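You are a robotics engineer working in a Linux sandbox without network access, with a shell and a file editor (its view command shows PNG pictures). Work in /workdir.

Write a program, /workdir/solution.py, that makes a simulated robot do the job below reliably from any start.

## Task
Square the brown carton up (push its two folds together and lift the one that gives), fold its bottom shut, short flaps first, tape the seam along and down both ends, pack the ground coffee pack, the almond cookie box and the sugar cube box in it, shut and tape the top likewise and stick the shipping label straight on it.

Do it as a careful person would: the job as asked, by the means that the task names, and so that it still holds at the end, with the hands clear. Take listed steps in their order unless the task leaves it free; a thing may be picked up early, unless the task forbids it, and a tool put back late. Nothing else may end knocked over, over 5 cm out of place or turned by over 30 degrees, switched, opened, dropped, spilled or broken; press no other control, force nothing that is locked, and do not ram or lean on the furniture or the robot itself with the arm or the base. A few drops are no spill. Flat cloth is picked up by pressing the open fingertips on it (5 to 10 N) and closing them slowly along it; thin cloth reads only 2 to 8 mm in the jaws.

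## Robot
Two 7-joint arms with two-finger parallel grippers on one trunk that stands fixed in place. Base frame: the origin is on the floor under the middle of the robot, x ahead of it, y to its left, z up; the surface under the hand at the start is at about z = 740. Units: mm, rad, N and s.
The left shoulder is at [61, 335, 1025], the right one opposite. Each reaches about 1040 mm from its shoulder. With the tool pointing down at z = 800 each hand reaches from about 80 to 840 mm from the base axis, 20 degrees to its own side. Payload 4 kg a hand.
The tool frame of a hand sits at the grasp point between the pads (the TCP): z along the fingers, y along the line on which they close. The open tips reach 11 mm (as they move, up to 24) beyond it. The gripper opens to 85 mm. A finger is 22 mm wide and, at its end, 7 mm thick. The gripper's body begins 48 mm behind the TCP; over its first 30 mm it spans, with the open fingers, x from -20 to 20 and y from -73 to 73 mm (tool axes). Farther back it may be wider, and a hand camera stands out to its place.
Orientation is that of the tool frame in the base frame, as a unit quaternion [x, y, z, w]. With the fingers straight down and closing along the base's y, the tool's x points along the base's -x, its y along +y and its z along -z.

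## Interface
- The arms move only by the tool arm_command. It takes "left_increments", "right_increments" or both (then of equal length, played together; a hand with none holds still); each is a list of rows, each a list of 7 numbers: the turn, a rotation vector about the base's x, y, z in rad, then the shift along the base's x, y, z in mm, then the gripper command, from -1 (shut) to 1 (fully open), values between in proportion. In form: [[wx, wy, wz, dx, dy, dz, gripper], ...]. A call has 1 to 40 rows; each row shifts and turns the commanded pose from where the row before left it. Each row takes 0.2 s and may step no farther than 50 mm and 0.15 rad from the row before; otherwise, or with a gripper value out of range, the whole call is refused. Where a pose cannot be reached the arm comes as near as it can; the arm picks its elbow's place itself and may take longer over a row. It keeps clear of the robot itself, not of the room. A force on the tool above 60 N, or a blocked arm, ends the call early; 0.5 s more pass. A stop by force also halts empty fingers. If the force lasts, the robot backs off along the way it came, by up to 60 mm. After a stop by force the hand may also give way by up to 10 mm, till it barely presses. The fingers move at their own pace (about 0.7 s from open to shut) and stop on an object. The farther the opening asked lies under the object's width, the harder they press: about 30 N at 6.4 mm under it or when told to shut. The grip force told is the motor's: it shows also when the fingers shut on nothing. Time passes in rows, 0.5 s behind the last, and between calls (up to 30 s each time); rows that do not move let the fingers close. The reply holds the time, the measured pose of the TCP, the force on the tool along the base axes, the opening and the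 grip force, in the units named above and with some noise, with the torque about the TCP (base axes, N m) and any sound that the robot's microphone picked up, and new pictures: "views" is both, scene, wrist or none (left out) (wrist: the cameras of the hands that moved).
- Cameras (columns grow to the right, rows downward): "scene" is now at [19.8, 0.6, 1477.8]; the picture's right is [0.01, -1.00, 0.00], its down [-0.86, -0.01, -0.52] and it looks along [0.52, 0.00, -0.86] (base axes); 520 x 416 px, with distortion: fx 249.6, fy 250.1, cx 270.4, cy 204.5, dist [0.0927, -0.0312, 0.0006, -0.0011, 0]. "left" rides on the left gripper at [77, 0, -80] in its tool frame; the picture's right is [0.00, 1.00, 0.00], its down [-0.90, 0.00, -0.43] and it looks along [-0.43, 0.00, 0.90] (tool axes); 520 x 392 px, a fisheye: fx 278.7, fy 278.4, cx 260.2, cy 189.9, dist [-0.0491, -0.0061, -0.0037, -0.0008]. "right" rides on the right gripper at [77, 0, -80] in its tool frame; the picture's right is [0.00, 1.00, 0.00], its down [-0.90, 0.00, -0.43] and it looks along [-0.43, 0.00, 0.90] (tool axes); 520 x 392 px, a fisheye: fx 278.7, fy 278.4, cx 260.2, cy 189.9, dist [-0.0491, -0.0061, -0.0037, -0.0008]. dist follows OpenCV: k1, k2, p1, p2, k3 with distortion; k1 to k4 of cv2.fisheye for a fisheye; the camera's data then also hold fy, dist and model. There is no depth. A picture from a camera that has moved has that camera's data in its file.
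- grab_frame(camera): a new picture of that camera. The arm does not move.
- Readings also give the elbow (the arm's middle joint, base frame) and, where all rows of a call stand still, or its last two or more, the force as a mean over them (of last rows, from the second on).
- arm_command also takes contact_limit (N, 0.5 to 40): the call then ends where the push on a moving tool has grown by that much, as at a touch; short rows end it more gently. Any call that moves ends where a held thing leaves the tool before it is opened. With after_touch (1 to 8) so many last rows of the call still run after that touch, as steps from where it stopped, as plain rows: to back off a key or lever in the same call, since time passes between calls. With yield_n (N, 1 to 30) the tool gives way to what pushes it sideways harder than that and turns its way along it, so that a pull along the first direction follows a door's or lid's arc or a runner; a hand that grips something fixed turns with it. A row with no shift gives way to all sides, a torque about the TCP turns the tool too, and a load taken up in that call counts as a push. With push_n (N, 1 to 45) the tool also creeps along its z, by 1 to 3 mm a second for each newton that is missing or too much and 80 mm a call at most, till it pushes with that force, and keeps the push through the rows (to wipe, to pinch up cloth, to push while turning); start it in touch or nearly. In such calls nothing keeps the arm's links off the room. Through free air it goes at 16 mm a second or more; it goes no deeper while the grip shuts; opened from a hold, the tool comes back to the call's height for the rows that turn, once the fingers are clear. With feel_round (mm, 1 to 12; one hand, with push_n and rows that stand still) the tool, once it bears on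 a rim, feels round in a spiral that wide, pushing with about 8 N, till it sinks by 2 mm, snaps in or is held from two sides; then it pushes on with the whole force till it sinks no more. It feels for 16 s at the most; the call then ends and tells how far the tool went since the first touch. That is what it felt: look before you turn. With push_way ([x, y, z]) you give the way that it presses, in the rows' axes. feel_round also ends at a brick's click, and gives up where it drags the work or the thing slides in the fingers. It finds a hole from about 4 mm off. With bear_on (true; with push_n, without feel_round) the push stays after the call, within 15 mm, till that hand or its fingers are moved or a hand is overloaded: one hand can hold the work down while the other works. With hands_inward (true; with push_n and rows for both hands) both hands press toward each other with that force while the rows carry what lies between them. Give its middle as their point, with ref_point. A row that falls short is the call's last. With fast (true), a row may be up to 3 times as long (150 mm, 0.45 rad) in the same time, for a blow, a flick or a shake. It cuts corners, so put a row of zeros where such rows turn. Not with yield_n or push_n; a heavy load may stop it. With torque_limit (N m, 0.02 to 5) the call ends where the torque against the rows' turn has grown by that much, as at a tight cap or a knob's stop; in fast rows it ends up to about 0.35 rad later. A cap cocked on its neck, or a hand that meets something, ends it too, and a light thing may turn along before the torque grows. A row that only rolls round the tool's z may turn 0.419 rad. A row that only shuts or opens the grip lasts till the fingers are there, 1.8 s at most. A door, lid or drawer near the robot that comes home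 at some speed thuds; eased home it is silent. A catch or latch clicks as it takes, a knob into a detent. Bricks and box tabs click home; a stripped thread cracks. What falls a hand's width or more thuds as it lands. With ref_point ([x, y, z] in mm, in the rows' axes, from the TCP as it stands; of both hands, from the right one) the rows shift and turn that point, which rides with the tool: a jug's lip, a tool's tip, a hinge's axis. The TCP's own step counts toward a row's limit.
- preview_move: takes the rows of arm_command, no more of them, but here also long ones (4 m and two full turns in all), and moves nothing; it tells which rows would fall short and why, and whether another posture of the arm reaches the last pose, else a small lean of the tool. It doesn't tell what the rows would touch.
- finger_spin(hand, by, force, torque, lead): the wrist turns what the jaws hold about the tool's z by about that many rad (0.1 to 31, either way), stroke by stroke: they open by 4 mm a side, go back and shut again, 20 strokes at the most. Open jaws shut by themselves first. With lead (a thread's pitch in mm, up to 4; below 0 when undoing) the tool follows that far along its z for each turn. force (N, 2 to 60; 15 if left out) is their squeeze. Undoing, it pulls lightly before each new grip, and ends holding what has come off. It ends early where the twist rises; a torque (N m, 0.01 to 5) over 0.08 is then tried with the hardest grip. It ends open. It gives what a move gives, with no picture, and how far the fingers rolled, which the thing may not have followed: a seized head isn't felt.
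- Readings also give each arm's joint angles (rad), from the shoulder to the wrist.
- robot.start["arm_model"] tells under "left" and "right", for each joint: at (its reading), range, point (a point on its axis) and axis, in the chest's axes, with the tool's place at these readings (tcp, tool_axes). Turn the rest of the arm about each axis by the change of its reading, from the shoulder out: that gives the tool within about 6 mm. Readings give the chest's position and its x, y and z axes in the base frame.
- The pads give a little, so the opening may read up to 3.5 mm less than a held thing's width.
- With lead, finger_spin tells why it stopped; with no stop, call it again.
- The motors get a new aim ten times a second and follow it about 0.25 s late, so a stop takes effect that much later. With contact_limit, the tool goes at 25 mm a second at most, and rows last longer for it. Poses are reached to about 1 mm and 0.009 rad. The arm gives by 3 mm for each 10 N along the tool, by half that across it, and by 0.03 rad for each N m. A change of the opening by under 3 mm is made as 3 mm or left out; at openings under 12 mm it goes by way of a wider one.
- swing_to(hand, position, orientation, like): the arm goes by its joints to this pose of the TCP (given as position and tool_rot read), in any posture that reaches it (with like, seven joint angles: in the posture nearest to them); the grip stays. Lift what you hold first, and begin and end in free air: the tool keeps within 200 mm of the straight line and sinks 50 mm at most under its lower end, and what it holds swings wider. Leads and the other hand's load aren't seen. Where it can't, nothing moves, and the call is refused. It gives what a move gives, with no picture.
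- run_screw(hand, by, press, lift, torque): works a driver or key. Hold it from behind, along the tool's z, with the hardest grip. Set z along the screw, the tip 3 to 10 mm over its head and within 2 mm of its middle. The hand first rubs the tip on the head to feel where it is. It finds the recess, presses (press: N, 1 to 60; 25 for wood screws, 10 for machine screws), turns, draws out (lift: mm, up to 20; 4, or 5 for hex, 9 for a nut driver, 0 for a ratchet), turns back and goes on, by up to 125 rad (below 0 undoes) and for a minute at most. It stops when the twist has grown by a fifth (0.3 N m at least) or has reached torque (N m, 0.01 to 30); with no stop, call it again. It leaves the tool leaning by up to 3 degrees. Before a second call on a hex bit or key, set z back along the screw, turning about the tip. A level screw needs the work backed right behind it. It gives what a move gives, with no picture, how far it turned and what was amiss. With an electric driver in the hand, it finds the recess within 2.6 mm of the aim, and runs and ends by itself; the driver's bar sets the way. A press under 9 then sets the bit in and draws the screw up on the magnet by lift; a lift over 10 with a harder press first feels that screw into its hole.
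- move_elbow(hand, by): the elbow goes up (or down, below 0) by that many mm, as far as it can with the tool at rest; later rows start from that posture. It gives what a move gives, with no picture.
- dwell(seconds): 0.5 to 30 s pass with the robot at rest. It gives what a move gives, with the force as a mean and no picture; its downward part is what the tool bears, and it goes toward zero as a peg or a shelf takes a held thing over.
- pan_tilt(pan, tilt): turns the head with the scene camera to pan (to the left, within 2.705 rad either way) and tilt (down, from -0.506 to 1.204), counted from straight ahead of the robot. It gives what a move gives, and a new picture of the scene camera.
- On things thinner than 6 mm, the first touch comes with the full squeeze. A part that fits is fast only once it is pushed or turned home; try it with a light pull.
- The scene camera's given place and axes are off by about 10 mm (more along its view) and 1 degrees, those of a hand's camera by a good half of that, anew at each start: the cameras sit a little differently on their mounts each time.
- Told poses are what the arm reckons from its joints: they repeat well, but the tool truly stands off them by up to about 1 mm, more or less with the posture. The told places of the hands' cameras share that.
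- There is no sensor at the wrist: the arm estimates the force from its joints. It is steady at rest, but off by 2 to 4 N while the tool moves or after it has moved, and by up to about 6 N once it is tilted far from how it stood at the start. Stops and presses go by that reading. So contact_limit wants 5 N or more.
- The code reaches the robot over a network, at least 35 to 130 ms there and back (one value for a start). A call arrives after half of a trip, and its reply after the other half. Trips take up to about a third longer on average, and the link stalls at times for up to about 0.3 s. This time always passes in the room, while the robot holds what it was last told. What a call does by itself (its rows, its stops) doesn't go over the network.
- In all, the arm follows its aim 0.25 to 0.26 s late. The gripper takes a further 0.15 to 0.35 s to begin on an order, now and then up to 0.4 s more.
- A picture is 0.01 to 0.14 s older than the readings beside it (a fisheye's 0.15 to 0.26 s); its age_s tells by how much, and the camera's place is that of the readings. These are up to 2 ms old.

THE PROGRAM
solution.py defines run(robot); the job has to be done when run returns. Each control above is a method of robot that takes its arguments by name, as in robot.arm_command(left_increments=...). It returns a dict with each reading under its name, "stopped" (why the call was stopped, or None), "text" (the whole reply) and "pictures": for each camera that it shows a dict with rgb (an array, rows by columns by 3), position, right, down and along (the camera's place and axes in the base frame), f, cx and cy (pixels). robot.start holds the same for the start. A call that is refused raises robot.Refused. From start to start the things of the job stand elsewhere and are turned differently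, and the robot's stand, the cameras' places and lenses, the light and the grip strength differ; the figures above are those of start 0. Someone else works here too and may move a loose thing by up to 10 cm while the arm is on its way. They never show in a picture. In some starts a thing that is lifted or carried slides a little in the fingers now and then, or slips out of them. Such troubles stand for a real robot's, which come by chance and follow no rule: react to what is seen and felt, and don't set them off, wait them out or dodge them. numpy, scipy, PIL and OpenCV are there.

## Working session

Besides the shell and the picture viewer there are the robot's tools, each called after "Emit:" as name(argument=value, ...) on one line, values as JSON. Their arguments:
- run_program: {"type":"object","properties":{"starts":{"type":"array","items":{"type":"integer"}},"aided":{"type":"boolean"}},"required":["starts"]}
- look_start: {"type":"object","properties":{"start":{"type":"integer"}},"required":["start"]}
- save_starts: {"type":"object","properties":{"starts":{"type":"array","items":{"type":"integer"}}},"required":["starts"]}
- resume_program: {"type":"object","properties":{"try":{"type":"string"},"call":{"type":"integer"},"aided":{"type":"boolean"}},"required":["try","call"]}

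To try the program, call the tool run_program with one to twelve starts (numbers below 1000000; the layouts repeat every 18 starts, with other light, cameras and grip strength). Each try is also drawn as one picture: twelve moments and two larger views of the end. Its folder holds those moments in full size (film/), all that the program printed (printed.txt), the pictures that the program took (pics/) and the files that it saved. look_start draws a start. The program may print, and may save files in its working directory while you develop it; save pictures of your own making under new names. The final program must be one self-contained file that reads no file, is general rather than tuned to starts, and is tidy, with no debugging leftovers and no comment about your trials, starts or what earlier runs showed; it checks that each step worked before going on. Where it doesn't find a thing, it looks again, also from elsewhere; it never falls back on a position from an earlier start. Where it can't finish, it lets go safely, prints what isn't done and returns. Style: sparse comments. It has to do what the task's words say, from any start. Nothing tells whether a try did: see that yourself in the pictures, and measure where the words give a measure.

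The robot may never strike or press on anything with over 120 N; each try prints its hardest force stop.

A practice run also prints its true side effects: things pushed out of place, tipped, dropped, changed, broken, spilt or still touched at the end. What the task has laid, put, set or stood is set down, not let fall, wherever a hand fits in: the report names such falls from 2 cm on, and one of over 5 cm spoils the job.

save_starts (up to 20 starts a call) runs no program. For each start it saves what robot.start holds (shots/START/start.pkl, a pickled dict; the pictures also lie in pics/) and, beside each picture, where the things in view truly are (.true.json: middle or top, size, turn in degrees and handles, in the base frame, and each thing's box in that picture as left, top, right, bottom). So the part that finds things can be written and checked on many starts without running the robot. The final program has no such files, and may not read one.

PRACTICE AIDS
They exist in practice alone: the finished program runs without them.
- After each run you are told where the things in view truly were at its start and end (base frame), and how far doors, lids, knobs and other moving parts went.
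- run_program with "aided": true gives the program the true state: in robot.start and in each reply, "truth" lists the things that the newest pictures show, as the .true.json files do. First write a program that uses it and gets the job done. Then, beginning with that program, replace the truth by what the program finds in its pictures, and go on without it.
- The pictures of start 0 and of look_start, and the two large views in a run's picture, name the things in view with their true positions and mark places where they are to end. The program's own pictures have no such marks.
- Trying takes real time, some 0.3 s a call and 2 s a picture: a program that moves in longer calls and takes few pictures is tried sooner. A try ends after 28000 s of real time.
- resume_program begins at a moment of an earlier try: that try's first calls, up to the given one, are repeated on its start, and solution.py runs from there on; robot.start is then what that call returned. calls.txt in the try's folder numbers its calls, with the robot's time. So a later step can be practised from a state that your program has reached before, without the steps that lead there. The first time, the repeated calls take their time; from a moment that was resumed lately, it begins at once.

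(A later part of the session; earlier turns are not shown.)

```bash
cd /workdir && cat src/00_base.py src/10_arm.py src/20_bot.py
```

```text
"""Sets up a flat carton, tapes its bottom, packs three goods, tapes its top and labels it. Units: mm, degrees, N."""
import contextlib
import copy
import itertools
import math
import re

import cv2
import numpy as np
from scipy.optimize import least_squares, minimize
from scipy.spatial import ConvexHull
from scipy.spatial.transform import Rotation as Rot

X, Y, Z = np.eye(3)
HANDS = ("left", "right")
SIDE, OTHER = {"left": 1, "right": -1}, {"left": "right", "right": "left"}
SHOULDER = {h: np.array([61.0, 335 * s, 1025]) for h, s in SIDE.items()}
TABLE, SAFE, STRETCH = 740.0, 1030.0, 732.0


class Trouble(Exception):
    """A step didn't work."""


class Slipped(Trouble):
    """The held thing left the hand."""


class Short(Trouble):
    """The arm fell short of a pose."""


def vec(*a):
    return np.array(a, float)


def norm(v):
    return float(np.linalg.norm(v))


def unit(v):
    return np.asarray(v, float) / norm(v)


def cosd(a):
    return math.cos(math.radians(a))


def sind(a):
    return math.sin(math.radians(a))


def wrap(a, period=360):
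    return (a + period / 2) % period - period / 2


def rot(axis, deg):
    return Rot.from_rotvec(unit(axis) * math.radians(deg)).as_matrix()


def turn_between(a, b):
    return Rot.from_matrix(b @ a.T).as_rotvec()


class Place:
    """A pose on the table."""
    upturned = False

    def __init__(self, x, y, yaw):
        c, s = cosd(yaw), sind(yaw)
        self.yaw, self.c, self.R = wrap(yaw), vec(x, y, TABLE), np.array([[c, -s, 0], [s, c, 0], [0, 0, 1]])
        self.e1, self.e2 = self.R[:, 0], self.R[:, 1]

    def at(self, a, b, z=0):
        return self.c + self.R @ (a, b, z)

    def put(self, points):
        return self.c + np.asarray(points, float) @ self.R.T

    def local(self, points):
        return (np.asarray(points, float) - self.c) @ self.R

    def moved(self, a, b, turn=0):
        return Place(*self.at(a, b)[:2], self.yaw + turn)

    def near(self, other, most, turn):
        return norm(other.c - self.c) < most and abs(wrap(other.yaw - self.yaw)) < turn

    def toward(self, other, k):
        return Place(*(self.c + (other.c - self.c) * k)[:2], self.yaw + wrap(other.yaw - self.yaw) * k)


def tool(z, x):
    """Tool axes with the fingers along z and the camera's side towards x."""
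    z = unit(z)
    x = unit(np.asarray(x, float) - z * np.dot(x, z))
    return np.column_stack([x, np.cross(z, x), z])


def tip(opening):
    """How far the fingertips reach beyond the TCP."""
    return math.sqrt(57.5**2 - (opening / 2 - 5.5)**2) - 33


def tips_at(R, point, opening, edge=0):
    """The pose (place, axes, opening) that has the fingertips' middle, or their edge along the tool's x, at point."""
    return np.asarray(point, float) - R @ (edge, 0, tip(opening)), R, opening


def touching(R, point, n, opening):
    """The pose in which the fingertips, pushing along n, just touch the plane through point."""
    return tips_at(R, point - n * (11 * abs(R[:, 0] @ n) + (opening / 2 + 7) * abs(R[:, 1] @ n)), opening)


def within_reach(h, point, R):
    """The axes R of a hand that points down, leaned towards its shoulder as far as it must to reach point."""
    way = (point - SHOULDER[h]) * (1, 1, 0)
    most = math.sqrt(680**2 - (point[2] - 755)**2)
    return rot(np.cross(way, Z), np.clip((norm(way) - most) / 4.5, 0, 40)) @ R


def shifted(pose, d):
    return (pose[0] + d, *pose[1:])


def wrist(h, pose):
    """The wrist's place, seen from the shoulder."""
    return pose[0] - pose[1][:, 2] * 310 - SHOULDER[h]


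def first_within(h, poses, least, most):
    """The first of the poses that has the wrist that far from the shoulder, else the last."""
    return next((pose for pose in poses if least < norm(wrist(h, pose)) < most), poses[-1])


def reaching(h, pose, leans=range(31), least=0, most=718):
    """The pose of a hand that points down, leaned towards its shoulder no more than it must."""
    return first_within(h, [(pose[0], rot(np.cross(pose[0] - SHOULDER[h], Z), a) @ pose[1], pose[2]) for a in leans], least, most)


def raised(h, pose, z):
    """The pose lifted to that height, and drawn towards the shoulder if the arm is too short for it."""
    if pose[0][2] >= z:
        return pose
    pose = shifted(pose, Z * (z - pose[0][2]))
    way, up = wrist(h, pose) * (1, 1, 0), wrist(h, pose)[2]
    return shifted(pose, -unit(way) * max(0, norm(way) - math.sqrt(720**2 - up**2)))


FORWARD = tool(-Z, X)


def crossings(h, start, end, height, wide=0):
    """Ways through the free air from one pose to over another: the straight one, then nearer to the shoulder and farther from it."""
    up, over = raised(h, start, height), raised(h, end, height)
    a, b = roll_of(h, up[1]), roll_of(h, over[1])
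    half = cv2.Rodrigues(turn_between(up[1], over[1]) / 2)[0] @ up[1] if abs(a - b) < 100 else rolled(h, (a + b) / 2)
    mid = (up[0] + over[0]) / 2 + Y * SIDE[h] * wide * (abs(a - b) > 60)
    return [[up, (mid + unit((SHOULDER[h] - mid) * (1, 1, 0)) * pull, half, over[2]), over] for pull in (0, 80, -80, 160, -160)]


class Arm:
    """Kinematics of one arm, in the base frame."""

    def __init__(self, start, hand):
        m = start["arm_model"][hand]
        axes, chest = np.array(start["chest axes"], float).T, vec(*start["chest position"])
        self.side = SIDE[hand]
        self.at, self.range = vec(*m["at"]), np.array(m["range"])
        self.point = np.array(m["point"]) @ axes.T + chest
        self.axis = np.array([unit(axes @ a) for a in m["axis"]])
        self.tcp = axes @ m["tcp"] + chest
        self.R = Rot.from_matrix(axes @ np.array(m["tool_axes"]).T).as_matrix()
        self.K = np.array([np.cross(np.eye(3), a) for a in self.axis])
        self.KK = self.K @ self.K

    def forward(self, q):
        d = (q - self.at)[:, None, None]
        turns = np.eye(3) + np.sin(d) * self.K + (1 - np.cos(d)) * self.KK
        R, t, points, axes = np.eye(3), np.zeros(3), np.zeros((7, 3)), np.zeros((7, 3))
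        for i in range(7):
            points[i], axes[i] = R @ self.point[i] + t, R @ self.axis[i]
            R = R @ turns[i]
            t = points[i] - R @ self.point[i]
        return R @ self.tcp + t, R @ self.R, points, axes

    def inverse(self, p, R, q, rounds=40, fixed=None):
        q = np.array(q, float)
        for _ in range(rounds):
            tcp, Rq, points, axes = self.forward(q)
            e = np.concatenate([(p - tcp) / 300, cv2.Rodrigues(R @ Rq.T)[0][:, 0]])
            if e @ e < 2e-5:
                return q, True
            arm = (tcp - points) / 300
            J = np.hstack([axes[:, [1, 2, 0]] * arm[:, [2, 0, 1]] - axes[:, [2, 0, 1]] * arm[:, [1, 2, 0]], axes]).T
            if fixed is not None:
                J[:, fixed] = 0
            dq = J.T @ np.linalg.solve(J @ J.T + 1e-3 * np.eye(6), e)
            q = np.clip(q + dq * min(1, 0.4 / max(np.abs(dq).max(), 1e-9)), self.range[:, 0], self.range[:, 1])
        return q, False

    def ease(self, q):
        """How far a posture is from the joints' ends, a straight wrist or shoulder, the table and the other arm."""
        tcp, _, (*_, elbow, _, _, _), _ = self.forward(q)
        room = np.minimum(q - self.range[:, 0], self.range[:, 1] - q) * [1, 1, 1, 3, 1, 2, 1]
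        return min(room.min(), 0.25 + 0.6 * abs(q[5]), 0.04 + 0.55 * max(q[1], 0), (elbow[2] - 900) / 250,
                   (self.side * elbow[1] - min(110, self.side * tcp[1] + 140)) / 200)

    def follow(self, q, poses, floor=-1.0):
        """The least ease along a path that starts in posture q."""
        p, R = self.forward(q)[:2]
        worst = 9.0
        for p1, R1, *_ in poses:
            a = turn_between(R, R1)
            n = int(max(norm(p1 - p) / 90, norm(a) / 0.3)) + 1
            for k in range(1, n + 1):
                q, ok = self.inverse(p + (p1 - p) * k / n, cv2.Rodrigues(a * k / n)[0] @ R, q, 8)
                worst = min(worst, self.ease(q)) if ok else -1.0
                if worst <= floor:
                    return worst
            p, R = p1, R1
        return worst

    def postures(self, p, R):
        """Postures that reach a pose, for several places of the elbow and both ways of the wrist."""
        for q3 in (-0.6, -0.3, -0.9, 0.0, -1.2, 0.3, -1.5):
            for q5, q7 in ((0, 0), (0, 2), (0, -2), (-1.8, 0), (1.8, 0), (-1.8, 2), (-1.8, -2)):
                q, ok = self.inverse(p, R, [-0.1, 0.7, q3, 1.7, q5, 1.1, q7], 25, fixed=2)
                if ok:
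                    other = q * [1, 1, 1, 1, 1, -1, 1]
                    other[[4, 6]] -= math.pi * np.sign(q[[4, 6]])
                    yield from (q, other)
                    break

    def best(self, poses, near=None):
        """The ease and the first posture of the easiest way along a path, with a usual wrist and a posture like near preferred."""
        top, choice = -1.0, None
        for q in self.postures(*poses[0][:2]):
            share = (0.3 if q[5] < 0 else 1) * (1 if near is None else 1 - 0.06 * np.abs(q - near).max())
            ease = min(self.follow(q, poses, top / share if top > 0 else top), 0.5)
            score = ease * share if ease > 0 else ease
            if score > top:
                top, choice = score, q
        return top, choice


def roll_of(h, R):
    """How a hand is rolled: 0 with its camera ahead, 90 with it outward, -180 with it towards the robot."""
    axis = np.cross(R[:, 2], -Z)
    x = R[:, 0] if norm(axis) < 1e-6 else rot(axis, math.degrees(math.atan2(norm(axis), -R[2, 2]))) @ R[:, 0]
    return wrap(SIDE[h] * math.degrees(math.atan2(x[1], x[0])) + 40) - 40


def rolled(h, roll):
    return rot(Z, SIDE[h] * roll) @ FORWARD


class Bot:
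    """Moves the hands along paths of poses (place, axes, opening) and keeps the last readings."""

    def __init__(self, robot):
        self.robot = robot
        self.arm = {h: Arm(robot.start, h) for h in HANDS}
        self.p, self.R, self.q, self.force, self.width, self.aim = {}, {}, {}, {}, {}, {}
        self.heard = ""
        self.read(robot.start)
        self.grip = dict(self.width)

    def read(self, reply, loaded=()):
        """The hands in loaded keep their commanded pose, which a load may bend them away from."""
        self.last = reply
        self.heard += str(reply.get("heard", ""))
        for h in HANDS:
            self.p[h], self.R[h] = vec(*reply[h + "_position"]), Rot.from_quat(reply[h + "_tool_rot"]).as_matrix()
            self.q[h], self.width[h] = vec(*reply[h + "_joint angles"]), reply[h + "_grip_width"]
            self.force[h] = vec(*reply.get(h + "_mean force", reply[h + "_wrist_force"]))
            if h not in loaded:
                self.aim[h] = (self.p[h], self.R[h])

    def pose(self, h):
        return (*self.aim[h], self.grip[h])

    def give(self):
        """How far the thing between the hands holds them apart, beyond what was commanded."""
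        return norm(self.p["left"] - self.p["right"]) - norm(self.aim["left"][0] - self.aim["right"][0])

    def rows(self, paths, step, turn):
        """The pose of each row, the hands passing their paths' poses at the same time."""
        out = {h: [self.pose(h)] for h in paths}
        for k in range(max(map(len, paths.values()))):
            legs = {}
            for h, path in paths.items():
                (p, R, _), (p1, R1, opening) = out[h][-1], path[min(k, len(path) - 1)]
                legs[h] = (p, R, p1 - p, turn_between(R, R1), opening)
            n = math.ceil(max(max(norm(d) / step, norm(a) / turn, 0.5) for _, _, d, a, _ in legs.values()))
            for h, (p, R, d, a, opening) in legs.items():
                out[h] += [(p + d * i / n, cv2.Rodrigues(a * i / n)[0] @ R, opening) for i in range(1, n + 1)]
        return {h: v[1:] for h, v in out.items()}

    def play(self, paths, step=49.0, turn=0.149, settle=0, touch=None, carrying=False, strict=True):
        """Plays the paths together. With touch (N), tells whether they ended early on a touch."""
        todo = {h: v + v[-1:] * settle for h, v in self.rows(paths, step, turn).items()}
        while any(todo.values()):
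            args = {"contact_limit": touch} if touch else {}
            for h, v in todo.items():
                args[h + "_increments"] = [[*map(float, turn_between(a[1], b[1])), *map(float, b[0] - a[0]), float(np.clip(b[2] / 42.5 - 1, -1, 1))]
                                           for a, b in zip([self.aim[h]] + v, v[:40])]
            reply = self.robot.arm_command(**args)
            stop, short = reply["stopped"] or "", "out of reach" in reply["text"]
            row = re.search(r"row (\d+)", stop)
            n = min(int(row[1]) if row else 40, len(v))
            for h, v in todo.items():
                self.aim[h], self.grip[h] = v[n - 1][:2], v[n - 1][2]
            self.read(reply, () if stop else [h for h in HANDS if not (short and h in todo)])
            dbg_call(self)
            if "left the tool" in stop:
                if carrying is True or carrying and carrying + " hand" in stop:
                    raise Slipped("the held thing slipped out")
            elif "changed by" in stop:
                return True
            elif stop:
                raise Trouble("a hand ran into something")
            elif short and strict and any(norm(self.p[h] - v[n - 1][0]) > 12 or norm(turn_between(self.R[h], v[n - 1][1])) > 0.12 for h, v in todo.items()):
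                raise Short("a pose is out of reach")
            todo = self.rows({h: v[n - 1:] for h, v in todo.items()}, 49.9, 0.1499) if stop or short and n < len(v) else {h: v[n:] for h, v in todo.items()}
        return False

    def go(self, h, *poses, **how):
        return self.play({h: poses}, **how)

    def both(self, path, **how):
        return self.play({h: path(h) for h in HANDS}, **how)

    def shift(self, h, d, **how):
        return self.go(h, shifted(self.pose(h), d), **how)

    def jaws(self, h, opening, settle=4):
        self.go(h, (*self.aim[h], opening), settle=settle)
        return self.width[h]

    def route(self, h, path, height, wide):
        """A way through the free air to a path, and the ease of both."""
        ways = []
        for way in crossings(h, self.pose(h), path[0], height, wide):
            ways.append((self.arm[h].follow(self.q[h], way + list(path)), way))
            if ways[-1][0] >= 0.15:
                break
        return max(ways, key=lambda w: w[0])

    def swing(self, h, pose, q):
        """Goes to a pose by the joints, by way of a place near the shoulder if the straight way is refused; tells whether it got there."""
        def to(p, R, like):
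            try:
                self.read(self.robot.swing_to(hand=h, position=p.tolist(), orientation=Rot.from_matrix(R).as_quat().tolist(), like=like.tolist()), [OTHER[h]])
                dbg_call(self)
                return True
            except self.robot.Refused:
                dbg("   REFUSED")
                return False
        there = self.arm[h].inverse(*pose[:2], q, 80)[0]
        if to(*pose[:2], there):
            return True
        near = vec(430, SIDE[h] * max(330, SIDE[h] * self.p[OTHER[h]][1] + 280), SAFE + 70)
        ways = [(np.abs(way - there).max(), R, way) for R in (FORWARD, rolled(h, -60)) for way in self.arm[h].postures(near, R)]
        return to(near, *min(ways, key=lambda w: w[0])[1:]) and to(*pose[:2], there)

    def travel(self, paths, height=SAFE, again=False, **how):
        """Brings each hand through the free air to the first pose of its path, in a posture that suits the whole path."""
        routes, swings, high = {}, {}, max(SAFE, height) + 60
        for h, path in paths.items():
            now, routes[h] = self.route(h, path, height, 60 * (len(paths) > 1))
            now *= 0.3 if self.q[h][5] < 0 < now and not how.get("carrying") else 1
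            if now < (0.06 if how.get("carrying") else 0.15) or again:
                up, _, over = routes[h]
                ease, q = self.arm[h].best([over, *path], self.q[h])
                dbg("   posture", h, "%.2f -> %.2f" % (now, ease), q)
                if ease > (-1 if again else now + 0.03):
                    if again or self.arm[h].follow(self.q[h], routes[h]) < 0.05 or q[5] * self.q[h][5] < 0:
                        routes[h], over = [raised(h, up, high)], raised(h, over, high)
                    swings[h] = (over, q)
        try:
            if swings:
                self.play({h: routes[h][:1] for h in paths}, **{**how, "strict": False})
                for h in sorted(paths, key=lambda h: -norm(paths[h][0][0] - self.p[OTHER[h]])):
                    if routes[h][1:]:
                        self.go(h, *routes[h][1:], **how)
                    if h in swings and not self.swing(h, *swings[h]):
                        self.go(h, *self.route(h, paths[h], height, 0)[1], **how)
            self.play({h: ([] if swings else routes[h]) + [paths[h][0]] for h in paths}, **how)
        except Short:
            dbg("   SHORT in travel")
            if again:
                raise
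            self.travel(paths, height, True, **how)
        self.aim.update({h: (self.p[h], self.R[h]) for h in paths})

    def wait(self, seconds):
        self.read(self.robot.dwell(seconds=seconds), HANDS)
```

```bash
cd /workdir && sed -n 1,420p src/70_job.py
```

```text
class Job:
    def __init__(self, robot):
        self.bot = Bot(robot)
        self.eyes = Eyes(self.bot)
        self.places, self.box, self.depth = {}, None, None
        self.gun, self.gun_home, self.loaded = None, None, ()

    def others(self, *names):
        return {k: v for k, v in self.places.items() if k not in names}

    def park(self, *hands):
        spots = {h: vec(450, -60 + 440 * SIDE[h], 1060) for h in hands}
        paths = {h: [(p, FORWARD, 85)] for h, p in spots.items() if norm(p - self.bot.p[h]) > 10}
        if paths:
            self.bot.travel(paths)

    def guesses(self, name):
        """Yields where to look for a thing: where it was, where the head sees it, then all over the table."""
        if name in self.places:
            yield self.places.pop(name)
        self.park(*HANDS)
        for place in self.eyes.search(name):
            yield place
            self.park(*HANDS)
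        yield from (Place(x, y, 0) for y in (150, -50, -250, -450) for x in (440, 620, 800))

    def peer(self, name):
        """Measures a thing with a hand's camera from close by, and searches for it if need be."""
        height = 965 if name in (*GOODS, "label") else SAFE + 20
        for guess in self.guesses(name):
            for _ in range(2):
                point = middle(name, guess) + Z * 40
                h = "left" if point[1] > -170 else "right"
                self.park(OTHER[h])
                self.bot.travel({h: [peering_pose(h, point, height)]}, settle=1, strict=False)
                place = self.eyes.find(name, guess, [h])
                if not place:
                    break
                if norm(place.c - guess.c) < 65:
                    self.places[name] = place
                    return
                guess = place
        raise Trouble("the %s isn't to be found" % name)

    def refind(self, name, cams):
        """Looks at a thing once more; tells whether it still lies where it did."""
        before = self.places.get(name)
        now = before and self.eyes.find(name, before, cams)
        if not now:
            self.peer(name)
            return False
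        self.places[name] = now
        return now.near(before, 14, 6)

    def survey(self):
        """Finds all things from the head, then has the hands' cameras look closer."""
        self.park(*HANDS)
        self.places = self.eyes.survey()
        for name in (*GOODS, "label", "tape gun", "flat carton"):
            self.peer(name)
        leaflet = self.eyes.align(self.places) or next(self.eyes.search("leaflet"), None)
        if leaflet:
            self.places["leaflet"] = leaflet
        dbg_found(self.bot, "leaflet", leaflet, 0)
        self.depth = ground(self.places)

    def clear(self):
        """Sets aside those of the goods that lie where the carton has to stand or that it would put out of reach."""
        bot = self.bot
        spot = working_place(bot.arm, self.others("flat carton", *GOODS), self.depth, RIM_UP)
        for k, (name, size) in enumerate(GOODS.items()):
            place, room = self.places[name], Room({**self.others("flat carton", *list(GOODS)[:k + 1]), "open carton": spot})
            free = Room({"open carton": spot}).gap(place.put(footprint(size))) > 40
            if free and (grasping(bot.arm, room, place, size) or dragging(bot.arm, room, self.depth, place, size)):
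                continue
            for _ in range(3):
                try:
                    h = self.pick(name)
                    goal = spare_place(bot.arm, h, Room({**self.others(name), "open carton": spot}), self.depth, self.eyes.cloth, size) or self.places[name]
                    dbg("   aside", name, h, goal.c, goal.yaw)
                    self.put_down(h, name, grasp_pose(goal, size), 130)
                    self.places[name] = goal
                    self.refind(name, [h])
                    break
                except Slipped:
                    self.withdraw()
                    self.peer(name)

    def slide(self, goal):
        """Drags the flat carton under the fingertips of both hands."""
        bot, flat = self.bot, self.places["flat carton"]
        turn = wrap(-90 - flat.toward(goal, 0.5).yaw)

        def way(h, z):
            return [press_pose(h, slide_place(self.places["flat carton"], goal, k), turn, z) for k in np.linspace(0, 1, 6)]
        bot.travel({h: way(h, 110)[:1] + way(h, 6) for h in HANDS}, 880, settle=1)
        if not self.refind("flat carton", HANDS):
            return
        bot.both(lambda h: way(h, 25)[:1], step=30)
        bot.both(lambda h: way(h, 5.5)[:1], step=6, settle=1)
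        bot.both(lambda h: way(h, 5.5), step=18, turn=0.08, settle=1)
        bot.both(lambda h: way(h, 110)[-1:], settle=1)
        self.places["flat carton"] = goal
        self.refind("flat carton", HANDS)

    def take_folds(self, high):
        """Brings the fingertips against both folds, higher than their creases by high, and gives the carton's place as they feel it."""
        bot = self.bot
        for _ in range(6):
            flat = self.places["flat carton"]
            goal = squaring_place(bot.arm, self.places)
            if goal is not flat:
                self.slide(goal)
                continue

            def folds(h, z=0, gap=8):
                flat = self.places["flat carton"]
                return shifted(lifter_pose(flat, 0, 200 + gap) if h == "left" else blocker_pose(flat, 17, gap + 1), Z * (z + high[h]))
            ways = opening_paths(flat)
            bot.travel({h: [folds(h, 85), folds(h), *ways[h][::4], ways[h][-1]] for h in HANDS}, 870, settle=1)
            if not self.refind("flat carton", HANDS):
                continue
            bot.both(lambda h: [folds(h, 62)])
            down = not bot.both(lambda h: [folds(h)], step=8, touch=12) and all(bot.p[h][2] < folds(h)[0][2] + 3 for h in HANDS)
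            if down and bot.both(lambda h: [folds(h, 0, -9)], step=4, touch=8):
                flat = self.places["flat carton"]
                return flat.moved(np.mean([(bot.p[h] - folds(h, 0, 0)[0]) @ flat.e1 for h in HANDS]), 0)
            bot.both(lambda h: [shifted(bot.pose(h), Z * 90)])
        raise Trouble("the flat carton can't be taken by its folds")

    def open_folds(self):
        """Pushes the folds together and lifts the left one. If it doesn't give, they are taken anew at other heights."""
        bot = self.bot
        for high in ((0, 0), (-1.2, 1), (0.8, -1.2), (-1.2, -1.2), (0.8, 1)):
            high = dict(zip(HANDS, high))
            flat = self.take_folds(high)
            ways = {h: [shifted(pose, Z * high[h]) for pose in way] for h, way in opening_paths(flat).items()}
            bot.both(lambda h: ways[h][:11], step=25, settle=1)
            dbg("   give %.1f" % bot.give())
            dbg_peek(bot, "half")
            if -3 < bot.give() < 20:
                bot.both(lambda h: opening_paths(flat)[h][11:], step=25, settle=1, strict=False)
                return flat
            bot.both(lambda h: ways[h][10::-1], step=25)
            bot.both(lambda h: [shifted(ways[h][0], Z * z - flat.e1 * SIDE[h] * 16) for z in (0, 90)], step=25)
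        raise Trouble("the flat carton doesn't give")

    def open_tube(self):
        """Opens the carton into a tube and bends that past upright so that it stays open."""
        bot, flat = self.bot, self.open_folds()
        dbg_peek(bot, "open")
        bot.go("right", bending_pose(flat, 105, 35), bending_pose(flat, 105, 10), step=40)
        bot.go("right", *(bending_pose(flat, a) for a in (105, 109, 114)), step=8)
        dbg_peek(bot, "taken")
        bot.play({"left": [shifted(bot.pose("left"), Z * 30 - flat.e1 * 60)], "right": [bending_pose(flat, a) for a in (120, 125, 129)]}, step=20, settle=1)
        dbg_peek(bot, "bent")
        bot.wait(12)
        bot.go("right", *(bending_pose(flat, a) for a in range(125, 99, -5)), bending_pose(flat, 94, 8), bending_pose(flat, 92, 45), step=14)
        dbg_peek(bot, "free")
        return flat.moved(170 - SHOVE, 0, 90)

    def square(self):
        for _ in range(3):
            self.box = self.open_tube()
            self.overlook(208)
            if self.shows("right", tube_looks, least=0.75):
                del self.places["flat carton"]
                return
            self.peer("flat carton")
        raise Trouble("the carton doesn't stay squared up")

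    def overlook(self, top):
        """Brings the right hand's camera over the carton; the left hand waits beside it."""
        p = self.bot.p["left"]
        aside = vec(430, max(p[1], self.box.c[1] + 270), max(p[2], 1000))
        self.bot.travel({"right": [overlook_pose(self.box, top)], "left": [(aside, FORWARD, 85)]}, 1000, settle=1)

    def shows(self, cam, looks, *free, least=0.45):
        """Tells whether the carton looks like that, at once or from another place, and keeps where it was seen."""
        box = self.eyes.carton(cam, self.box, looks, *free, least=least)
        if not box and cam == "right":
            self.bot.shift(cam, Z * 60 - self.box.e1 * 50, settle=1, strict=False)
        box = box or self.eyes.carton(cam if cam == "right" else "scene", self.box, looks, *free, least=least)
        self.box = box or self.box
        return bool(box)

    def see(self, cam, state, looks, *free):
        if not self.shows(cam, looks, *free):
            raise Trouble("the carton isn't " + state)

    def see_open(self, rim, splay):
        self.overlook(rim + 70)
        self.see("right", "standing open", *open_shape(rim, 0, splay))

    def taped(self, top):
        self.overlook(top)
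        return self.shows("right", lambda: shut_looks(top, True)) and self.eyes.taped(self.box, top)

    def carry(self, path, spot, roll, hold):
        """Takes the carton between both hands along path(hand, gap) and sets it down on the spot; tells whether it stayed between them."""
        bot = self.bot

        def down(h, lift, gap):
            return clamp_pose(h, spot, MIDDLE[roll] + lift, roll, gap, *hold)
        bot.travel({h: [shifted(path(h, 45)[0], Z * 60), *path(h, -6)[::3], down(h, 0, -6), down(h, 60, 45)] for h in HANDS})
        bot.both(lambda h: path(h, 45)[:1] + path(h, 22)[:1], settle=3)
        free = dict(bot.force)
        for gap in (-6, -10, -14):
            bot.both(lambda h: path(h, gap)[:1], step=6, settle=3)
            squeeze = np.mean([(bot.force[h] - free[h]) @ self.box.e2 * SIDE[h] for h in HANDS])
            dbg("   squeeze %.1f at %d" % (squeeze, gap))
            if squeeze > 6:
                break
        ways, self.loaded = {h: path(h, gap) + [down(h, 12, gap)] for h in HANDS}, HANDS
        for k in range(-3, len(ways["left"]), 5):
            if squeeze > 6:
                bot.both(lambda h: ways[h][max(k, 0):k + 5], step=22, turn=0.1, settle=1)
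            dbg_drop(bot, k)
            dbg("   give %.1f" % bot.give())
            if MOCK and not dbg("   mock"): continue
            if squeeze <= 6 or bot.give() < 3.5:
                across = bot.p["left"] - bot.p["right"]
                self.box = Place(*(bot.p["right"] + across / 2)[:2], math.degrees(math.atan2(-across[0], across[1])))
                if bot.give() < 1.5:
                    self.withdraw()
                else:
                    self.set_down()
                return False
        dbg_peek(bot, "over")
        bot.both(lambda h: [down(h, -2, gap)], step=4, settle=1)
        self.box, self.loaded = spot, ()
        dbg_peek(bot, "set")
        bot.both(lambda h: [shifted(bot.pose(h), down(h, 0, 8)[0] - down(h, 0, gap)[0])], step=8)
        bot.both(lambda h: [down(h, 25, 30), down(h, 130, 60)], step=35)
        return True

    def lies(self, shut):
        """Finds the carton after a slip; tells whether it lies on a short wall."""
        for back in (0, 80):
            self.overlook(230 + back)
            found = self.eyes.fallen(self.box, shut)
            if found:
                self.box, lying = found
                return lying
        raise Trouble("the carton has slipped and can't be taken up again")

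    def stand(self):
        """Squares the tube between the hands and stands it bottom up."""
        roll, spot = 90, working_place(self.bot.arm, self.places, self.depth, RIM_DOWN)
        for _ in range(4):
            if not self.carry(lambda h, gap: standing_path(h, self.box, roll, spot, gap), spot, 180, STAND_HOLD):
                roll = 90 if self.lies(False) else 180
                continue
            self.see_open(RIM_DOWN, 0)
            if self.box.near(spot, 25, 5) or roll == 180:
                return
            roll = 180
        raise Trouble("the hands don't hold the carton")

    def flip(self):
        roll, spot = 180, working_place(self.bot.arm, self.places, self.depth, RIM_UP)
        for _ in range(4):
            if not self.carry(lambda h, gap: flipping_path(h, self.box, roll, spot, gap), spot, 0, FLIP_HOLD):
                roll = 90 if self.lies(True) else 180 * self.eyes.taped(self.box, RIM_DOWN + 4)
                continue
            self.see_open(RIM_UP, 0)
            if self.box.near(spot, 25, 5) or roll == 0:
                return
            roll = 0
        raise Trouble("the hands don't hold the carton")

    def turn(self, spot):
        """Moves the upright carton to another place."""
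        for _ in range(4):
            there = self.carry(lambda h, gap: moving_path(h, self.box, spot, gap), spot, 0, FLIP_HOLD)
            if not self.taped(RIM_UP + 4):
                raise Trouble("the carton isn't standing shut")
            if there:
                return
        raise Trouble("the hands don't hold the carton")

    def spread(self, rim, angle):
        """Bends the long flaps outward: their creases give, and there is room for a hand."""
        bot, flaps = self.bot, spread_flaps(self.box, rim)
        bot.travel({h: [shifted(f.pose(0, 8), Z * 60 - f.out * 50), f.pose(0, 8), f.pose(angle)] for h, f in flaps.items()}, TABLE + rim + 144)
        bot.both(lambda h: [shifted(flaps[h].pose(0, 8), Z * 50), flaps[h].pose(0, 8)], step=20)
        bot.both(lambda h: [flaps[h].pose(a) for a in np.linspace(0, angle, 6)], step=14, settle=angle // 14)
        dbg_peek(bot, "spread")
        bot.both(lambda h: [flaps[h].pose(0.7 * angle), flaps[h].pose(0.4 * angle), shifted(flaps[h].pose(0.35 * angle), Z * 80)], step=25)
        self.see_open(rim, 0.45 * angle)

    def fold_short(self, rim, splay):
        """Folds both short flaps at once, then holds them down with the open right hand."""
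        bot, box = self.bot, self.box
        short, long = short_flaps(box, rim), long_flaps(box, rim)
        ways = {h: [shifted(f.pose(0, 22), Z * 50), f.pose(0, 22), f.pose(120), *long[h].approach(splay), long[h].pose(90)] for h, f in short.items()}
        bot.travel(ways, TABLE + rim + 120)
        bot.both(lambda h: [short[h].pose(0, 22)], step=25)
        bot.both(lambda h: [short[h].pose(a) for a in range(0, 121, 15)], step=14, settle=12)
        dbg_peek(bot, "short")
        off = {h: [f.pose(70), shifted(f.pose(60), Z * 75)] for h, f in short.items()}
        bot.play({"left": off["left"] + long["left"].approach(splay)[:1], "right": off["right"] + [holding_pose(box, rim, 135)]}, step=40, settle=1)
        self.see("right", "standing with its short flaps folded", *open_shape(rim, -60, splay * 2 / 3))
        bot.play({"left": long_flaps(self.box, rim)["left"].approach(splay), "right": [holding_pose(self.box, rim, 70)]}, step=40)
        bot.go("right", holding_pose(self.box, rim, 0), step=14, settle=1)
        dbg_peek(bot, "pressed")

    def fold_long(self, rim, splay):
        """Folds the left long flap, then the right one, and lets both spring back."""
        bot, long = self.bot, long_flaps(self.box, rim)

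        def fold(h):
            return [long[h].pose(a) for a in range(-splay, 91, 15)] + [long[h].pose(90, -3 - 5 * (h == "left"))]
        bot.go("left", *fold("left"), step=16, settle=1)
        dbg_peek(bot, "long 1")
        bot.go("right", holding_pose(self.box, rim, 115), *long["right"].approach(splay))
        bot.go("right", *fold("right"), step=16, settle=6)
        dbg_peek(bot, "long 2")
        bot.play({h: [f.pose(60), shifted(f.pose(45), Z * 40)] for h, f in long.items()})

    def shut(self, rim, splay):
        """Folds the short flaps, then the long ones, which stand out by up to splay; they are folded anew if the carton slid away meanwhile."""
        self.fold_short(rim, splay)
        for _ in range(3):
            before = self.box
            self.fold_long(rim, splay)
            self.see_folded(rim)
            if self.box.near(before, 32, 12):
                break
            dbg("   REFOLD")
            self.bot.travel({"left": long_flaps(self.box, rim)["left"].approach(splay), "right": [holding_pose(self.box, rim, 135)]})
            self.bot.go("left", *long_flaps(self.box, rim)["left"].approach(splay))
        self.hold_seam(rim)

    def see_folded(self, rim):
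        self.overlook(rim + 45)
        self.see("right", "standing with its flaps folded", *open_shape(rim, -88, -53))

    def hold_seam(self, rim):
        """Presses both long flaps, which have sprung back a little, shut with the left hand, which stays there."""
        bot, box = self.bot, self.box
        onto, span = span_approach(box, rim), span_pose(box, rim)
        bot.travel({"right": [(box.at(0, -230, rim + 150), FORWARD, 60)]})
        bot.travel({"left": [*onto, span, side_pose(box, rim)]}, 1000)
        bot.go("left", onto[1], settle=2)
        free = bot.force["left"][2]
        bot.go("left", shifted(span, Z * 20), shifted(span, -Z * 15), step=12, settle=3)
        bot.shift("left", Z * np.clip((bot.force["left"][2] - free - 24) / 2, -8, 5), settle=3)
        dbg_peek(bot, "span %.1f" % (bot.force["left"][2] - free))
        if not 10 < bot.force["left"][2] - free < 40:
            raise Trouble("the flaps don't shut")
        self.see("left", "shut", lambda: shut_looks(rim + 4, False))

    def fetch_gun(self, course):
        """Takes the gun, in a posture from which the arm goes on to the course without swinging it about."""
        bot = self.bot

        def grip(z):
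            gun = self.places["tape gun"]
            return gun.at(*GUN_GRIP[:2], 29 + GUN_GRIP[2] + z), gun.R @ FORWARD, 55
        for _ in range(5):
            paths = ([grip(110), grip(0), *way, *course] for way in crossings("right", grip(150), course[0], SAFE))
            path = next((path for path in paths if bot.arm["right"].best(path)[0] > 0.06), [grip(110), grip(0), grip(250)])
            bot.travel({"right": path}, 960, settle=1)
            if not self.refind("tape gun", ["right"]):
                continue
            bot.go("right", grip(50))
            if not bot.go("right", grip(0), step=8, touch=15) and 16 < bot.jaws("right", 0, 6) < 28:
                self.gun_home = self.gun_home or self.places["tape gun"]
                bot.go("right", (*grip(150)[:2], 0), step=35, settle=2)
                if bot.width["right"] > 10:
                    self.gun = self.eyes.gun()
                    if self.gun:
                        return
                    bot.go("right", (*grip(0)[:2], 0), step=10, settle=1)
            bot.jaws("right", 55)
        raise Trouble("the tape gun can't be taken")

    def lower_gun(self):
        """Lowers the gun onto its place; if its nose hangs, it turns level in the fingers as it lands."""
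        bot, gun = self.bot, self.gun
        home, self.places["tape gun"] = self.gun_home.moved(0.3 * gun.droop, 0), self.gun_home

        def grip(z):
            return home.at(*gun.p[:2], max(29 + gun.p[2], 27) + z), home.R @ FORWARD, 0
        hang = 205 * sind(max(gun.droop, 0))
        bot.travel({"right": [grip(250), grip(0)]}, carrying=True)
        bot.go("right", grip(hang + 20), carrying=True)
        bot.go("right", grip(0), step=10, settle=1)
        bot.jaws("right", 55)
        bot.shift("right", Z * 110, settle=1)

    def move_gun(self, up, down, goal):
        """Takes the lying gun, moves it along the ways up and down and lets go of it on the goal."""
        bot, ready = self.bot, (*up[0][:2], 55)
        self.park("left")
        bot.travel({"right": [shifted(ready, Z * 150), *up, *down]})
        bot.go("right", shifted(ready, Z * 50))
        if not bot.go("right", ready, step=8, touch=15) and 19 < bot.jaws("right", 18, 6) < 37:
            self.loaded = ("right",)
            bot.go("right", *up, step=25, settle=3, carrying=True)
            dbg_peek(bot, "gun up")
            bot.travel({"right": down}, carrying=True)
            dbg_peek(bot, "gun over")
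            bot.go("right", *down, step=18, settle=1, carrying=True)
            dbg_peek(bot, "gun down")
            self.places["tape gun"], self.loaded = goal, ()
        bot.jaws("right", 55)
        bot.shift("right", Z * 150, strict=False)

    def return_gun(self):
        """Brings the gun back to where it was taken from, also from where it has fallen and whichever side is up."""
        bot, home, missed = self.bot, self.gun_home, 0
        with contextlib.suppress(Slipped):
            if self.gun and bot.width["right"] > 10:
                self.lower_gun()
        self.gun = None
        self.refind("tape gun", ["right"])
```

```bash
cd /workdir && sed -n 420,767p src/70_job.py
```

```text
        self.refind("tape gun", ["right"])
        for _ in range(7):
            gun = self.places["tape gun"]
            if not home or gun.near(home, 30, 15) and not gun.upturned:
                self.gun_home = None
                return
            goal = home.moved(0, -34, 180) if gun.upturned else home
            ways = sorted((ferrying_path(gun, goal, turn) for turn in (0, 180)), key=lambda ways: -bot.arm["right"].best(sum(ways, []))[0])[missed % 2]
            try:
                if gun.upturned and gun.near(goal, 40, 15):
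                    self.move_gun(*somersault_path(gun, home), home)
                else:
                    self.move_gun(*ways, goal)
            except Slipped:
                self.loaded = ()
            except Short:
                missed += 1
                self.set_down()
            self.peer("tape gun")
        raise Trouble("the tape gun can't be put back")

    def roll(self, *marks, **how):
        """Moves the gun's roller through marks (along, height, lean); gives how far it is held off the last, along the carton's axes."""
        if self.bot.width["right"] < 10:
            raise Slipped("the tape gun slipped out")
        self.bot.go("right", *(self.gun.slewed(self.gun.pose(self.box, *m)) for m in marks), carrying=True, strict=False, **how)
        dbg_roller(self.bot, self.gun, self.box, marks[-1])
        return self.box.local(self.gun.roller(self.bot.p["right"], self.bot.R["right"])) - (marks[-1][0], 0, marks[-1][1])

    def lay(self, *marks, step):
        """Rolls through the marks; tells whether tape was heard to come off the roll."""
        since = len(self.bot.heard)
        self.roll(*marks, step=step, settle=2)
        return "rip" in self.bot.heard[since:]

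    def bear(self, along, z, lean, least, most):
        """Moves the roller against an end wall till the arm gives by least and the tape is heard to stick, or by most; gives its mark and offset."""
        out, shut, since = math.copysign(1, along), self.bot.width["right"], len(self.bot.heard)
        for _ in range(16):
            off = self.roll((along, z, lean), step=4, settle=2)
            if out * off[0] > (least if "rip" in self.bot.heard[since:] else most) or self.bot.width["right"] > shut + 1.5:
                return along, off
            along -= out * (1.5 if out * off[0] > 2 else 3)
        raise Trouble("the tape gun doesn't meet the carton")

    def tail(self, along, start, end, lean, *give):
        """Lays tape on an end wall from one height to another; gives the roller's last mark and where it touches."""
        out = math.copysign(1, along)
        for firmer in (1.5, 3, 4.5):
            mark, off = self.bear(along, start, lean, *give)
            last = (mark - out * firmer, end - np.clip(off[2], -9, 4), lean)
            if self.lay(last, step=5):
                return last, mark + off[0]
            dbg("   NO RIP")
            along = mark + off[0] + out * 3
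            self.roll((along, *last[1:]), (along, start, lean), step=8)
        raise Trouble("the tape doesn't stick to the carton's end")

    def tape_far_end(self, top):
        """Sticks the tape to the far wall and rolls it up onto the top; gives the roller's height there."""
        self.bot.travel({"right": self.gun.course(self.box, top, FAR_LEAN)}, carrying=True)
        self.roll((142, top + 20, FAR_LEAN), (132, top - TAIL, FAR_LEAN), step=30, settle=2)
        self.gun = self.eyes.gun() or self.gun
        (far, _, _), touch = self.tail(118, top - TAIL, top - 3, FAR_LEAN, 4.5, 9)
        self.box, far = self.box.moved(touch - ROLLER_END, 0), far - touch + ROLLER_END
        over = top + (6 if top > RIM_DOWN else 3)
        self.roll((far, top, FAR_LEAN), (far - 2, over - 2, FAR_LEAN), (far - 6, over, FAR_LEAN), (80, over, FAR_LEAN), step=4, settle=2)
        return over + np.clip(self.roll((78, over, FAR_LEAN), settle=1)[2] - 4.5, -4, 4)

    def tape_near_end(self, top, over):
        """Rolls the tape round the edge and down the near wall, and tilts the gun till its blade cuts; tells whether it stayed whole till then."""
        sag = self.roll((-105, over, NEAR_LEAN), (-113, over - 1, NEAR_LEAN), (-118, top - 2, NEAR_LEAN), (-118, top - 6, NEAR_LEAN), step=3, settle=2)[2]
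        (near, z, _), _ = self.tail(-114, top - 9 - np.clip(sag, -6, 3), top - TAIL, NEAR_LEAN, 2.2, 3.5)
        whole = "snap" not in self.bot.heard
        for push, lean in ((0, -47), (0, -42), (0, -38), (1, -35), (3, -32), (3, -50), (5, -40), (7, -30)):
            self.roll((near + push, z, lean), step=6, settle=2)
            if self.bot.heard.rfind("snap") > self.bot.heard.rfind("rip"):
                return whole
        raise Trouble("the tape isn't cut")

    def lay_strip(self, rim):
        """Tapes the seam from the far wall to the near one, while the left hand holds the carton; tells whether the tape ran through."""
        bot, top, pressing = self.bot, rim + 4, self.bot.pose("left")
        self.fetch_gun(Gun().course(self.box, top, FAR_LEAN))
        if norm(bot.p["left"] - pressing[0]) > 30:
            return False
        if norm(bot.pose("left")[0] - pressing[0]) > 0.5:
            bot.go("left", pressing, step=6, settle=2)
        bot.heard = ""
        over = self.tape_far_end(top)
        self.roll((76, over, FAR_LEAN))
        box, side = self.box, side_pose(self.box, rim)
        around = (side[0] + box.e2 * 40 - box.e1 * 60 + Z * 60, tool(-Z - box.e2 * 0.5, -box.e1 - box.e2), 85)
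        bot.play({"left": [shifted(bot.pose("left"), Z * 27), around, shifted(side, Z * 15)], "right": [bot.pose("right")]}, carrying="right")
        bot.go("left", shifted(side, -Z * 19), step=10, settle=2)
        dbg_peek(bot, "side", "left")
        self.gun = self.eyes.gun() or self.gun
        along = self.lay((0, over, FAR_LEAN), (-96, over - 1.5, NEAR_LEAN), step=8)
        whole = self.tape_near_end(top, over - 1.5) and along
        self.roll((-135, top - TAIL, -38), step=8)
        dbg_peek(bot, "cut")
        self.roll((-135, top - 30, -30, -120), (-80, top + 20, -25, -170), step=30)
        bot.go("left", shifted(side, Z * 30 + box.e2 * 30), shifted(side, Z * 100 + box.e2 * 80))
        return whole

    def tape(self, rim):
        """Lays a strip of tape; if it isn't whole, the flaps are pressed shut again for another one."""
        for _ in range(3):
            try:
                whole = self.lay_strip(rim)
            except Trouble as trouble:
                print("The taping was broken off: %s." % trouble)
                dbg_fail(self, trouble)
                whole = False
            try:
                self.return_gun()
            except Trouble as trouble:
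                if not whole:
                    raise
                print("Not done: putting the tape gun back (%s)." % trouble)
            dbg_inspect(self, rim)
            if whole and self.taped(rim + 4):
                return
            self.see_folded(rim)
            self.hold_seam(rim)
        raise Trouble("the seam isn't taped")

    def drag(self, name, room):
        bot, size = self.bot, GOODS[name]
        choice = dragging(bot.arm, room, self.depth, self.places[name], size)
        if not choice:
            raise Trouble("the %s is out of reach" % name)
        h, R, d = choice
        dbg("   drag", name, h, d)

        def over(z):
            return drag_pose(R, self.places[name], size, z)
        self.park(OTHER[h])
        bot.travel({h: [over(110), over(0), shifted(over(0), d), shifted(over(110), d)]}, 990, settle=1)
        if self.refind(name, [h]):
            bot.go(h, over(15), step=30)
            if bot.go(h, over(-8), step=4, touch=5):
                bot.go(h, shifted(bot.pose(h), -Z * 3), shifted(bot.pose(h), d - Z * 3), step=8, settle=1)
                self.places[name] = Place(*(self.places[name].c + d)[:2], self.places[name].yaw)
            bot.go(h, over(15), over(110), settle=1)
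            self.refind(name, [h])

    def pick(self, name, then=()):
        """Takes one of the goods with a hand that also reaches the poses in then, and tells which; one that lies badly is dragged first."""
        bot, size = self.bot, GOODS[name]

        def grasp(z):
            return grasp_pose(self.places[name], size, z)
        for _ in range(8):
            room = Room({**self.others(name), **({"open carton": self.box} if self.box else {})})
            choice = grasping(bot.arm, room, self.places[name], size, then)
            if not choice:
                self.drag(name, room)
                continue
            h, self.places[name] = choice
            self.park(OTHER[h])
            bot.travel({h: [grasp(85), grasp(0), grasp(200)]}, 990, settle=1)
            if not self.refind(name, [h]):
                continue
            bot.go(h, grasp(35))
            if not bot.go(h, grasp(0), step=8, touch=10) and abs(bot.jaws(h, size[1] - 8) + 1.5 - size[1]) < 5:
                self.loaded = (h,)
                bot.go(h, (*grasp(215)[:2], bot.grip[h]), step=35, settle=1, carrying=True)
                return h
            bot.jaws(h, size[1] + 18)
        raise Trouble("the %s can't be taken" % name)

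    def put_down(self, h, name, pose, height):
        """Brings one of the goods from that height over the pose down to it, till it touches, and lets go."""
        bot, down = self.bot, (*pose[:2], self.bot.grip[h])

        def over(pose, z):
            return reaching(h, shifted(pose, Z * z))
        bot.travel({h: [over(down, height), down]}, 965, settle=1, carrying=True)
        if bot.width[h] < GOODS[name][1] - 6:
            raise Slipped("the %s slipped out" % name)
        slid, hang = self.eyes.slip(h, name) or (0 * Z, 15)
        down = shifted(down, -down[1] @ slid)
        bot.go(h, over(down, height), over(down, 20 + hang), step=20, carrying=True)
        bot.go(h, shifted(down, -Z * 8), step=4, touch=6)
        dbg_peek(bot, "stowed", h)
        bot.jaws(h, GOODS[name][1] + 12)
        self.loaded = ()
        bot.go(h, over(bot.pose(h), 40), over(bot.pose(h), height), step=30, settle=1)

    def stow(self, name, along, level):
        for _ in range(6):
            try:
                pose = stow_pose(self.box, GOODS[name], along, level)
                h = self.pick(name, [shifted(pose, Z * (200 - level))])
                self.put_down(h, name, pose, 200 - level)
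            except Slipped:
                self.withdraw()
                self.overlook(RIM_UP + 70)
                h = "right"
            self.box = self.eyes.carton(h, self.box, *open_shape(RIM_UP, 0, SPLAY * 2 / 3)) or self.box
            if self.eyes.packed(h, name, self.box):
                del self.places[name]
                return
            self.peer(name)
        raise Trouble("the %s doesn't get into the carton" % name)

    def pack(self):
        coffee, cookies, sugar = GOODS
        self.stow(coffee, 36, FLOOR)
        self.stow(cookies, -36, FLOOR)
        self.stow(sugar, 31, FLOOR + GOODS[coffee][2])
        self.see_open(RIM_UP, SPLAY * 2 / 3)

    def take_label(self, goal, top):
        """Takes the label by its free end with the left hand."""
        bot = self.bot
        for _ in range(4):
            self.peer("label")
            self.park("right")
            label = self.places["label"]
            way = label_path(label, self.box)
            bot.travel({"left": way}, 960)
            bot.go("left", way[1], settle=1)
            if norm((self.eyes.find("label", label, ["left"]) or label).c - label.c) < 22:
                break
            bot.go("left", way[0])
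        else:
            raise Trouble("the label can't be taken")
        beside, on, _ = label_poses(label, goal, top)
        bot.go("left", beside, step=25)
        bot.go("left", on, step=10, settle=1)
        bot.jaws("left", 0, 5)
        bot.shift("left", Z * 20, step=7)
        bot.go("left", (*shifted(dipped(on, 125, 27), -label.e1 * 20)[:2], 0), step=30, settle=1)

    def aim_label(self, goal, top):
        """Shows the label to the right hand's camera, and gives the left hand's pose that holds it straight, just over the goal."""
        bot, inward = self.bot, goal.moved(0, -20)
        lay = label_poses(self.places["label"], goal, top)[2]
        self.park("right")
        bot.travel({"left": [dipped(lay, 80, 20), shifted(lay, Z * 30), lay, shifted(lay, -goal.e1 * 40)]}, 930, step=35)
        bot.go("left", shifted(lay, Z * 30 + inward.c - goal.c), step=25, strict=False)
        bot.travel({"right": [overlook_pose(inward, top + 20)]}, 1000, settle=1)
        held = self.eyes.label(inward, top + 32)
        if not held:
            bot.shift("right", Z * 50 + goal.e1 * 40, settle=1, strict=False)
            held = self.eyes.label(inward, top + 32)
        if not held:
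            return None
        turn = rot(Z, goal.yaw - held.yaw)
        return goal.c + turn @ (bot.p["left"] - held.c) * (1, 1, 0) + Z * (lay[0][2] - TABLE), turn @ lay[1], 0

    def stick_label(self, lay, goal, top):
        """Pins the label's far end to the carton with the right hand while the left one slips out from under it; gives its place if it stays."""
        bot = self.bot
        finger = tips_at(tool(-Z + goal.e2 * 0.6, -goal.e2), goal.at(25, -5, top), 0, 11)
        bot.travel({"right": [shifted(finger, Z * 80 - goal.e2 * 50), finger]}, 960)
        bot.go("left", shifted(lay, Z * 30), lay, step=8, settle=1)
        dbg_peek(bot, "label down", "right")
        bot.go("right", shifted(finger, Z * 25), shifted(finger, Z * 12), step=25)
        bot.go("right", shifted(finger, -Z * 10), step=4, touch=8)
        bot.shift("right", -Z * 4.5, settle=3)
        bot.go("left", (lay[0] + Z * 1.5, lay[1], 16), settle=3)
        bot.shift("left", -goal.e1 * 40, step=6, strict=False)
        dbg_peek(bot, "label free", "right")
        bot.play({"left": [dipped(shifted(bot.pose("left"), goal.e1 * 15), 60, 20)], "right": [shifted(finger, Z * 40)]}, strict=False)
        bot.go("left", tips_at(tool(-Z - goal.e2 * 0.5, goal.e1), goal.at(20, 180, top + 110), 0), strict=False)
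        bot.go("right", overlook_pose(goal, top - 20), settle=1)
        return self.eyes.label(goal, top + 2)

    def label(self):
        """Sticks the label on a long flap and presses it all over."""
        bot, top = self.bot, RIM_UP + 4
        spot = labelling_place(bot.arm, self.places, self.box)
        if spot is not self.box:
            self.turn(spot)
        goal, lay, stuck = self.box.moved(0, 38), None, None
        for _ in range(4):
            if not lay:
                self.take_label(goal, top)
            lay = self.aim_label(goal, top)
            stuck = lay and self.stick_label(lay, goal, top)
            if stuck:
                break
        else:
            raise Trouble("the label doesn't stay on the carton")
        for along in (36, 0, -36):
            dab = tips_at(tool(-Z, goal.e1), stuck.at(along, 0, top), 26)
            bot.go("right", shifted(dab, Z * 25), shifted(dab, Z * 8), step=25)
            bot.go("right", shifted(dab, -Z * 12), step=4, touch=8)
            bot.go("right", shifted(bot.pose("right"), -Z * 3), shifted(dab, Z * 25), step=15)
        bot.travel({"right": [overlook_pose(goal, top - 20)]}, 900, settle=1)
        stuck = self.eyes.label(stuck, top)
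        dbg_peek(bot, "label end")
        self.park(*HANDS)
        if not stuck or abs(stuck.yaw - goal.yaw) > 8:
            raise Trouble("the label doesn't lie straight on the carton")

    def withdraw(self):
        """Opens the hands that held something and lifts them."""
        hands, self.loaded = self.loaded, ()
        apart = unit(self.bot.p["left"] - self.bot.p["right"]) * 45 * (len(hands) - 1)
        free = {h: (self.bot.aim[h][0] + apart * SIDE[h], self.bot.aim[h][1], 85) for h in hands}
        self.bot.play({h: [pose] for h, pose in free.items()}, step=10, settle=3, strict=False)
        self.bot.play({h: [raised(h, pose, SAFE)] for h, pose in free.items()}, strict=False)

    def set_down(self):
        """Lowers what the hands may still hold till it touches, and lets go."""
        bot, lowest = self.bot, TABLE + (125 if len(self.loaded) > 1 else 25)
        if self.loaded:
            bot.play({h: [shifted(bot.pose(h), Z * min(0, lowest - bot.p[h][2]))] for h in self.loaded}, step=8, touch=8, strict=False)
            self.withdraw()

    def let_go(self):
        """Sets down what the hands hold and takes them out of the way."""
        bot = self.bot
        self.set_down()
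        for h in HANDS:
            bot.go(h, raised(h, bot.pose(h), SAFE + 60), strict=False)
        if self.gun and bot.width["right"] > 10:
            self.lower_gun()
        self.park(*HANDS)

    def steps(self):
        return (("finding the things", lambda: (self.survey(), self.clear())), ("squaring the carton", self.square), ("standing it bottom up", self.stand),
                ("folding the bottom", lambda: (self.spread(RIM_DOWN, 45), self.shut(RIM_DOWN, 30))), ("taping the bottom", lambda: self.tape(RIM_DOWN)),
                ("turning the carton over", self.flip), ("opening the top", lambda: self.spread(RIM_UP, 85)), ("packing", self.pack),
                ("folding the top", lambda: self.shut(RIM_UP, SPLAY)), ("taping the top", lambda: self.tape(RIM_UP)), ("labelling", self.label))


def run(robot):
    robot = dbg_robot(robot)
    job = Job(robot)
    steps = job.steps()
    for k, (_, step) in enumerate(steps):
        if dbg_stage(job, k, _): continue
        try:
            step()
        except Exception as trouble:
            dbg_fail(job, trouble)
            print("Stopped: %s. Not done: %s." % (trouble, ", ".join(name for name, _ in steps[k:])))
            with contextlib.suppress(Trouble, robot.Refused):
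                job.let_go()
            dbg_end(job)
            return
    dbg_stage(job, len(steps), "end")
    dbg_end(job)
```

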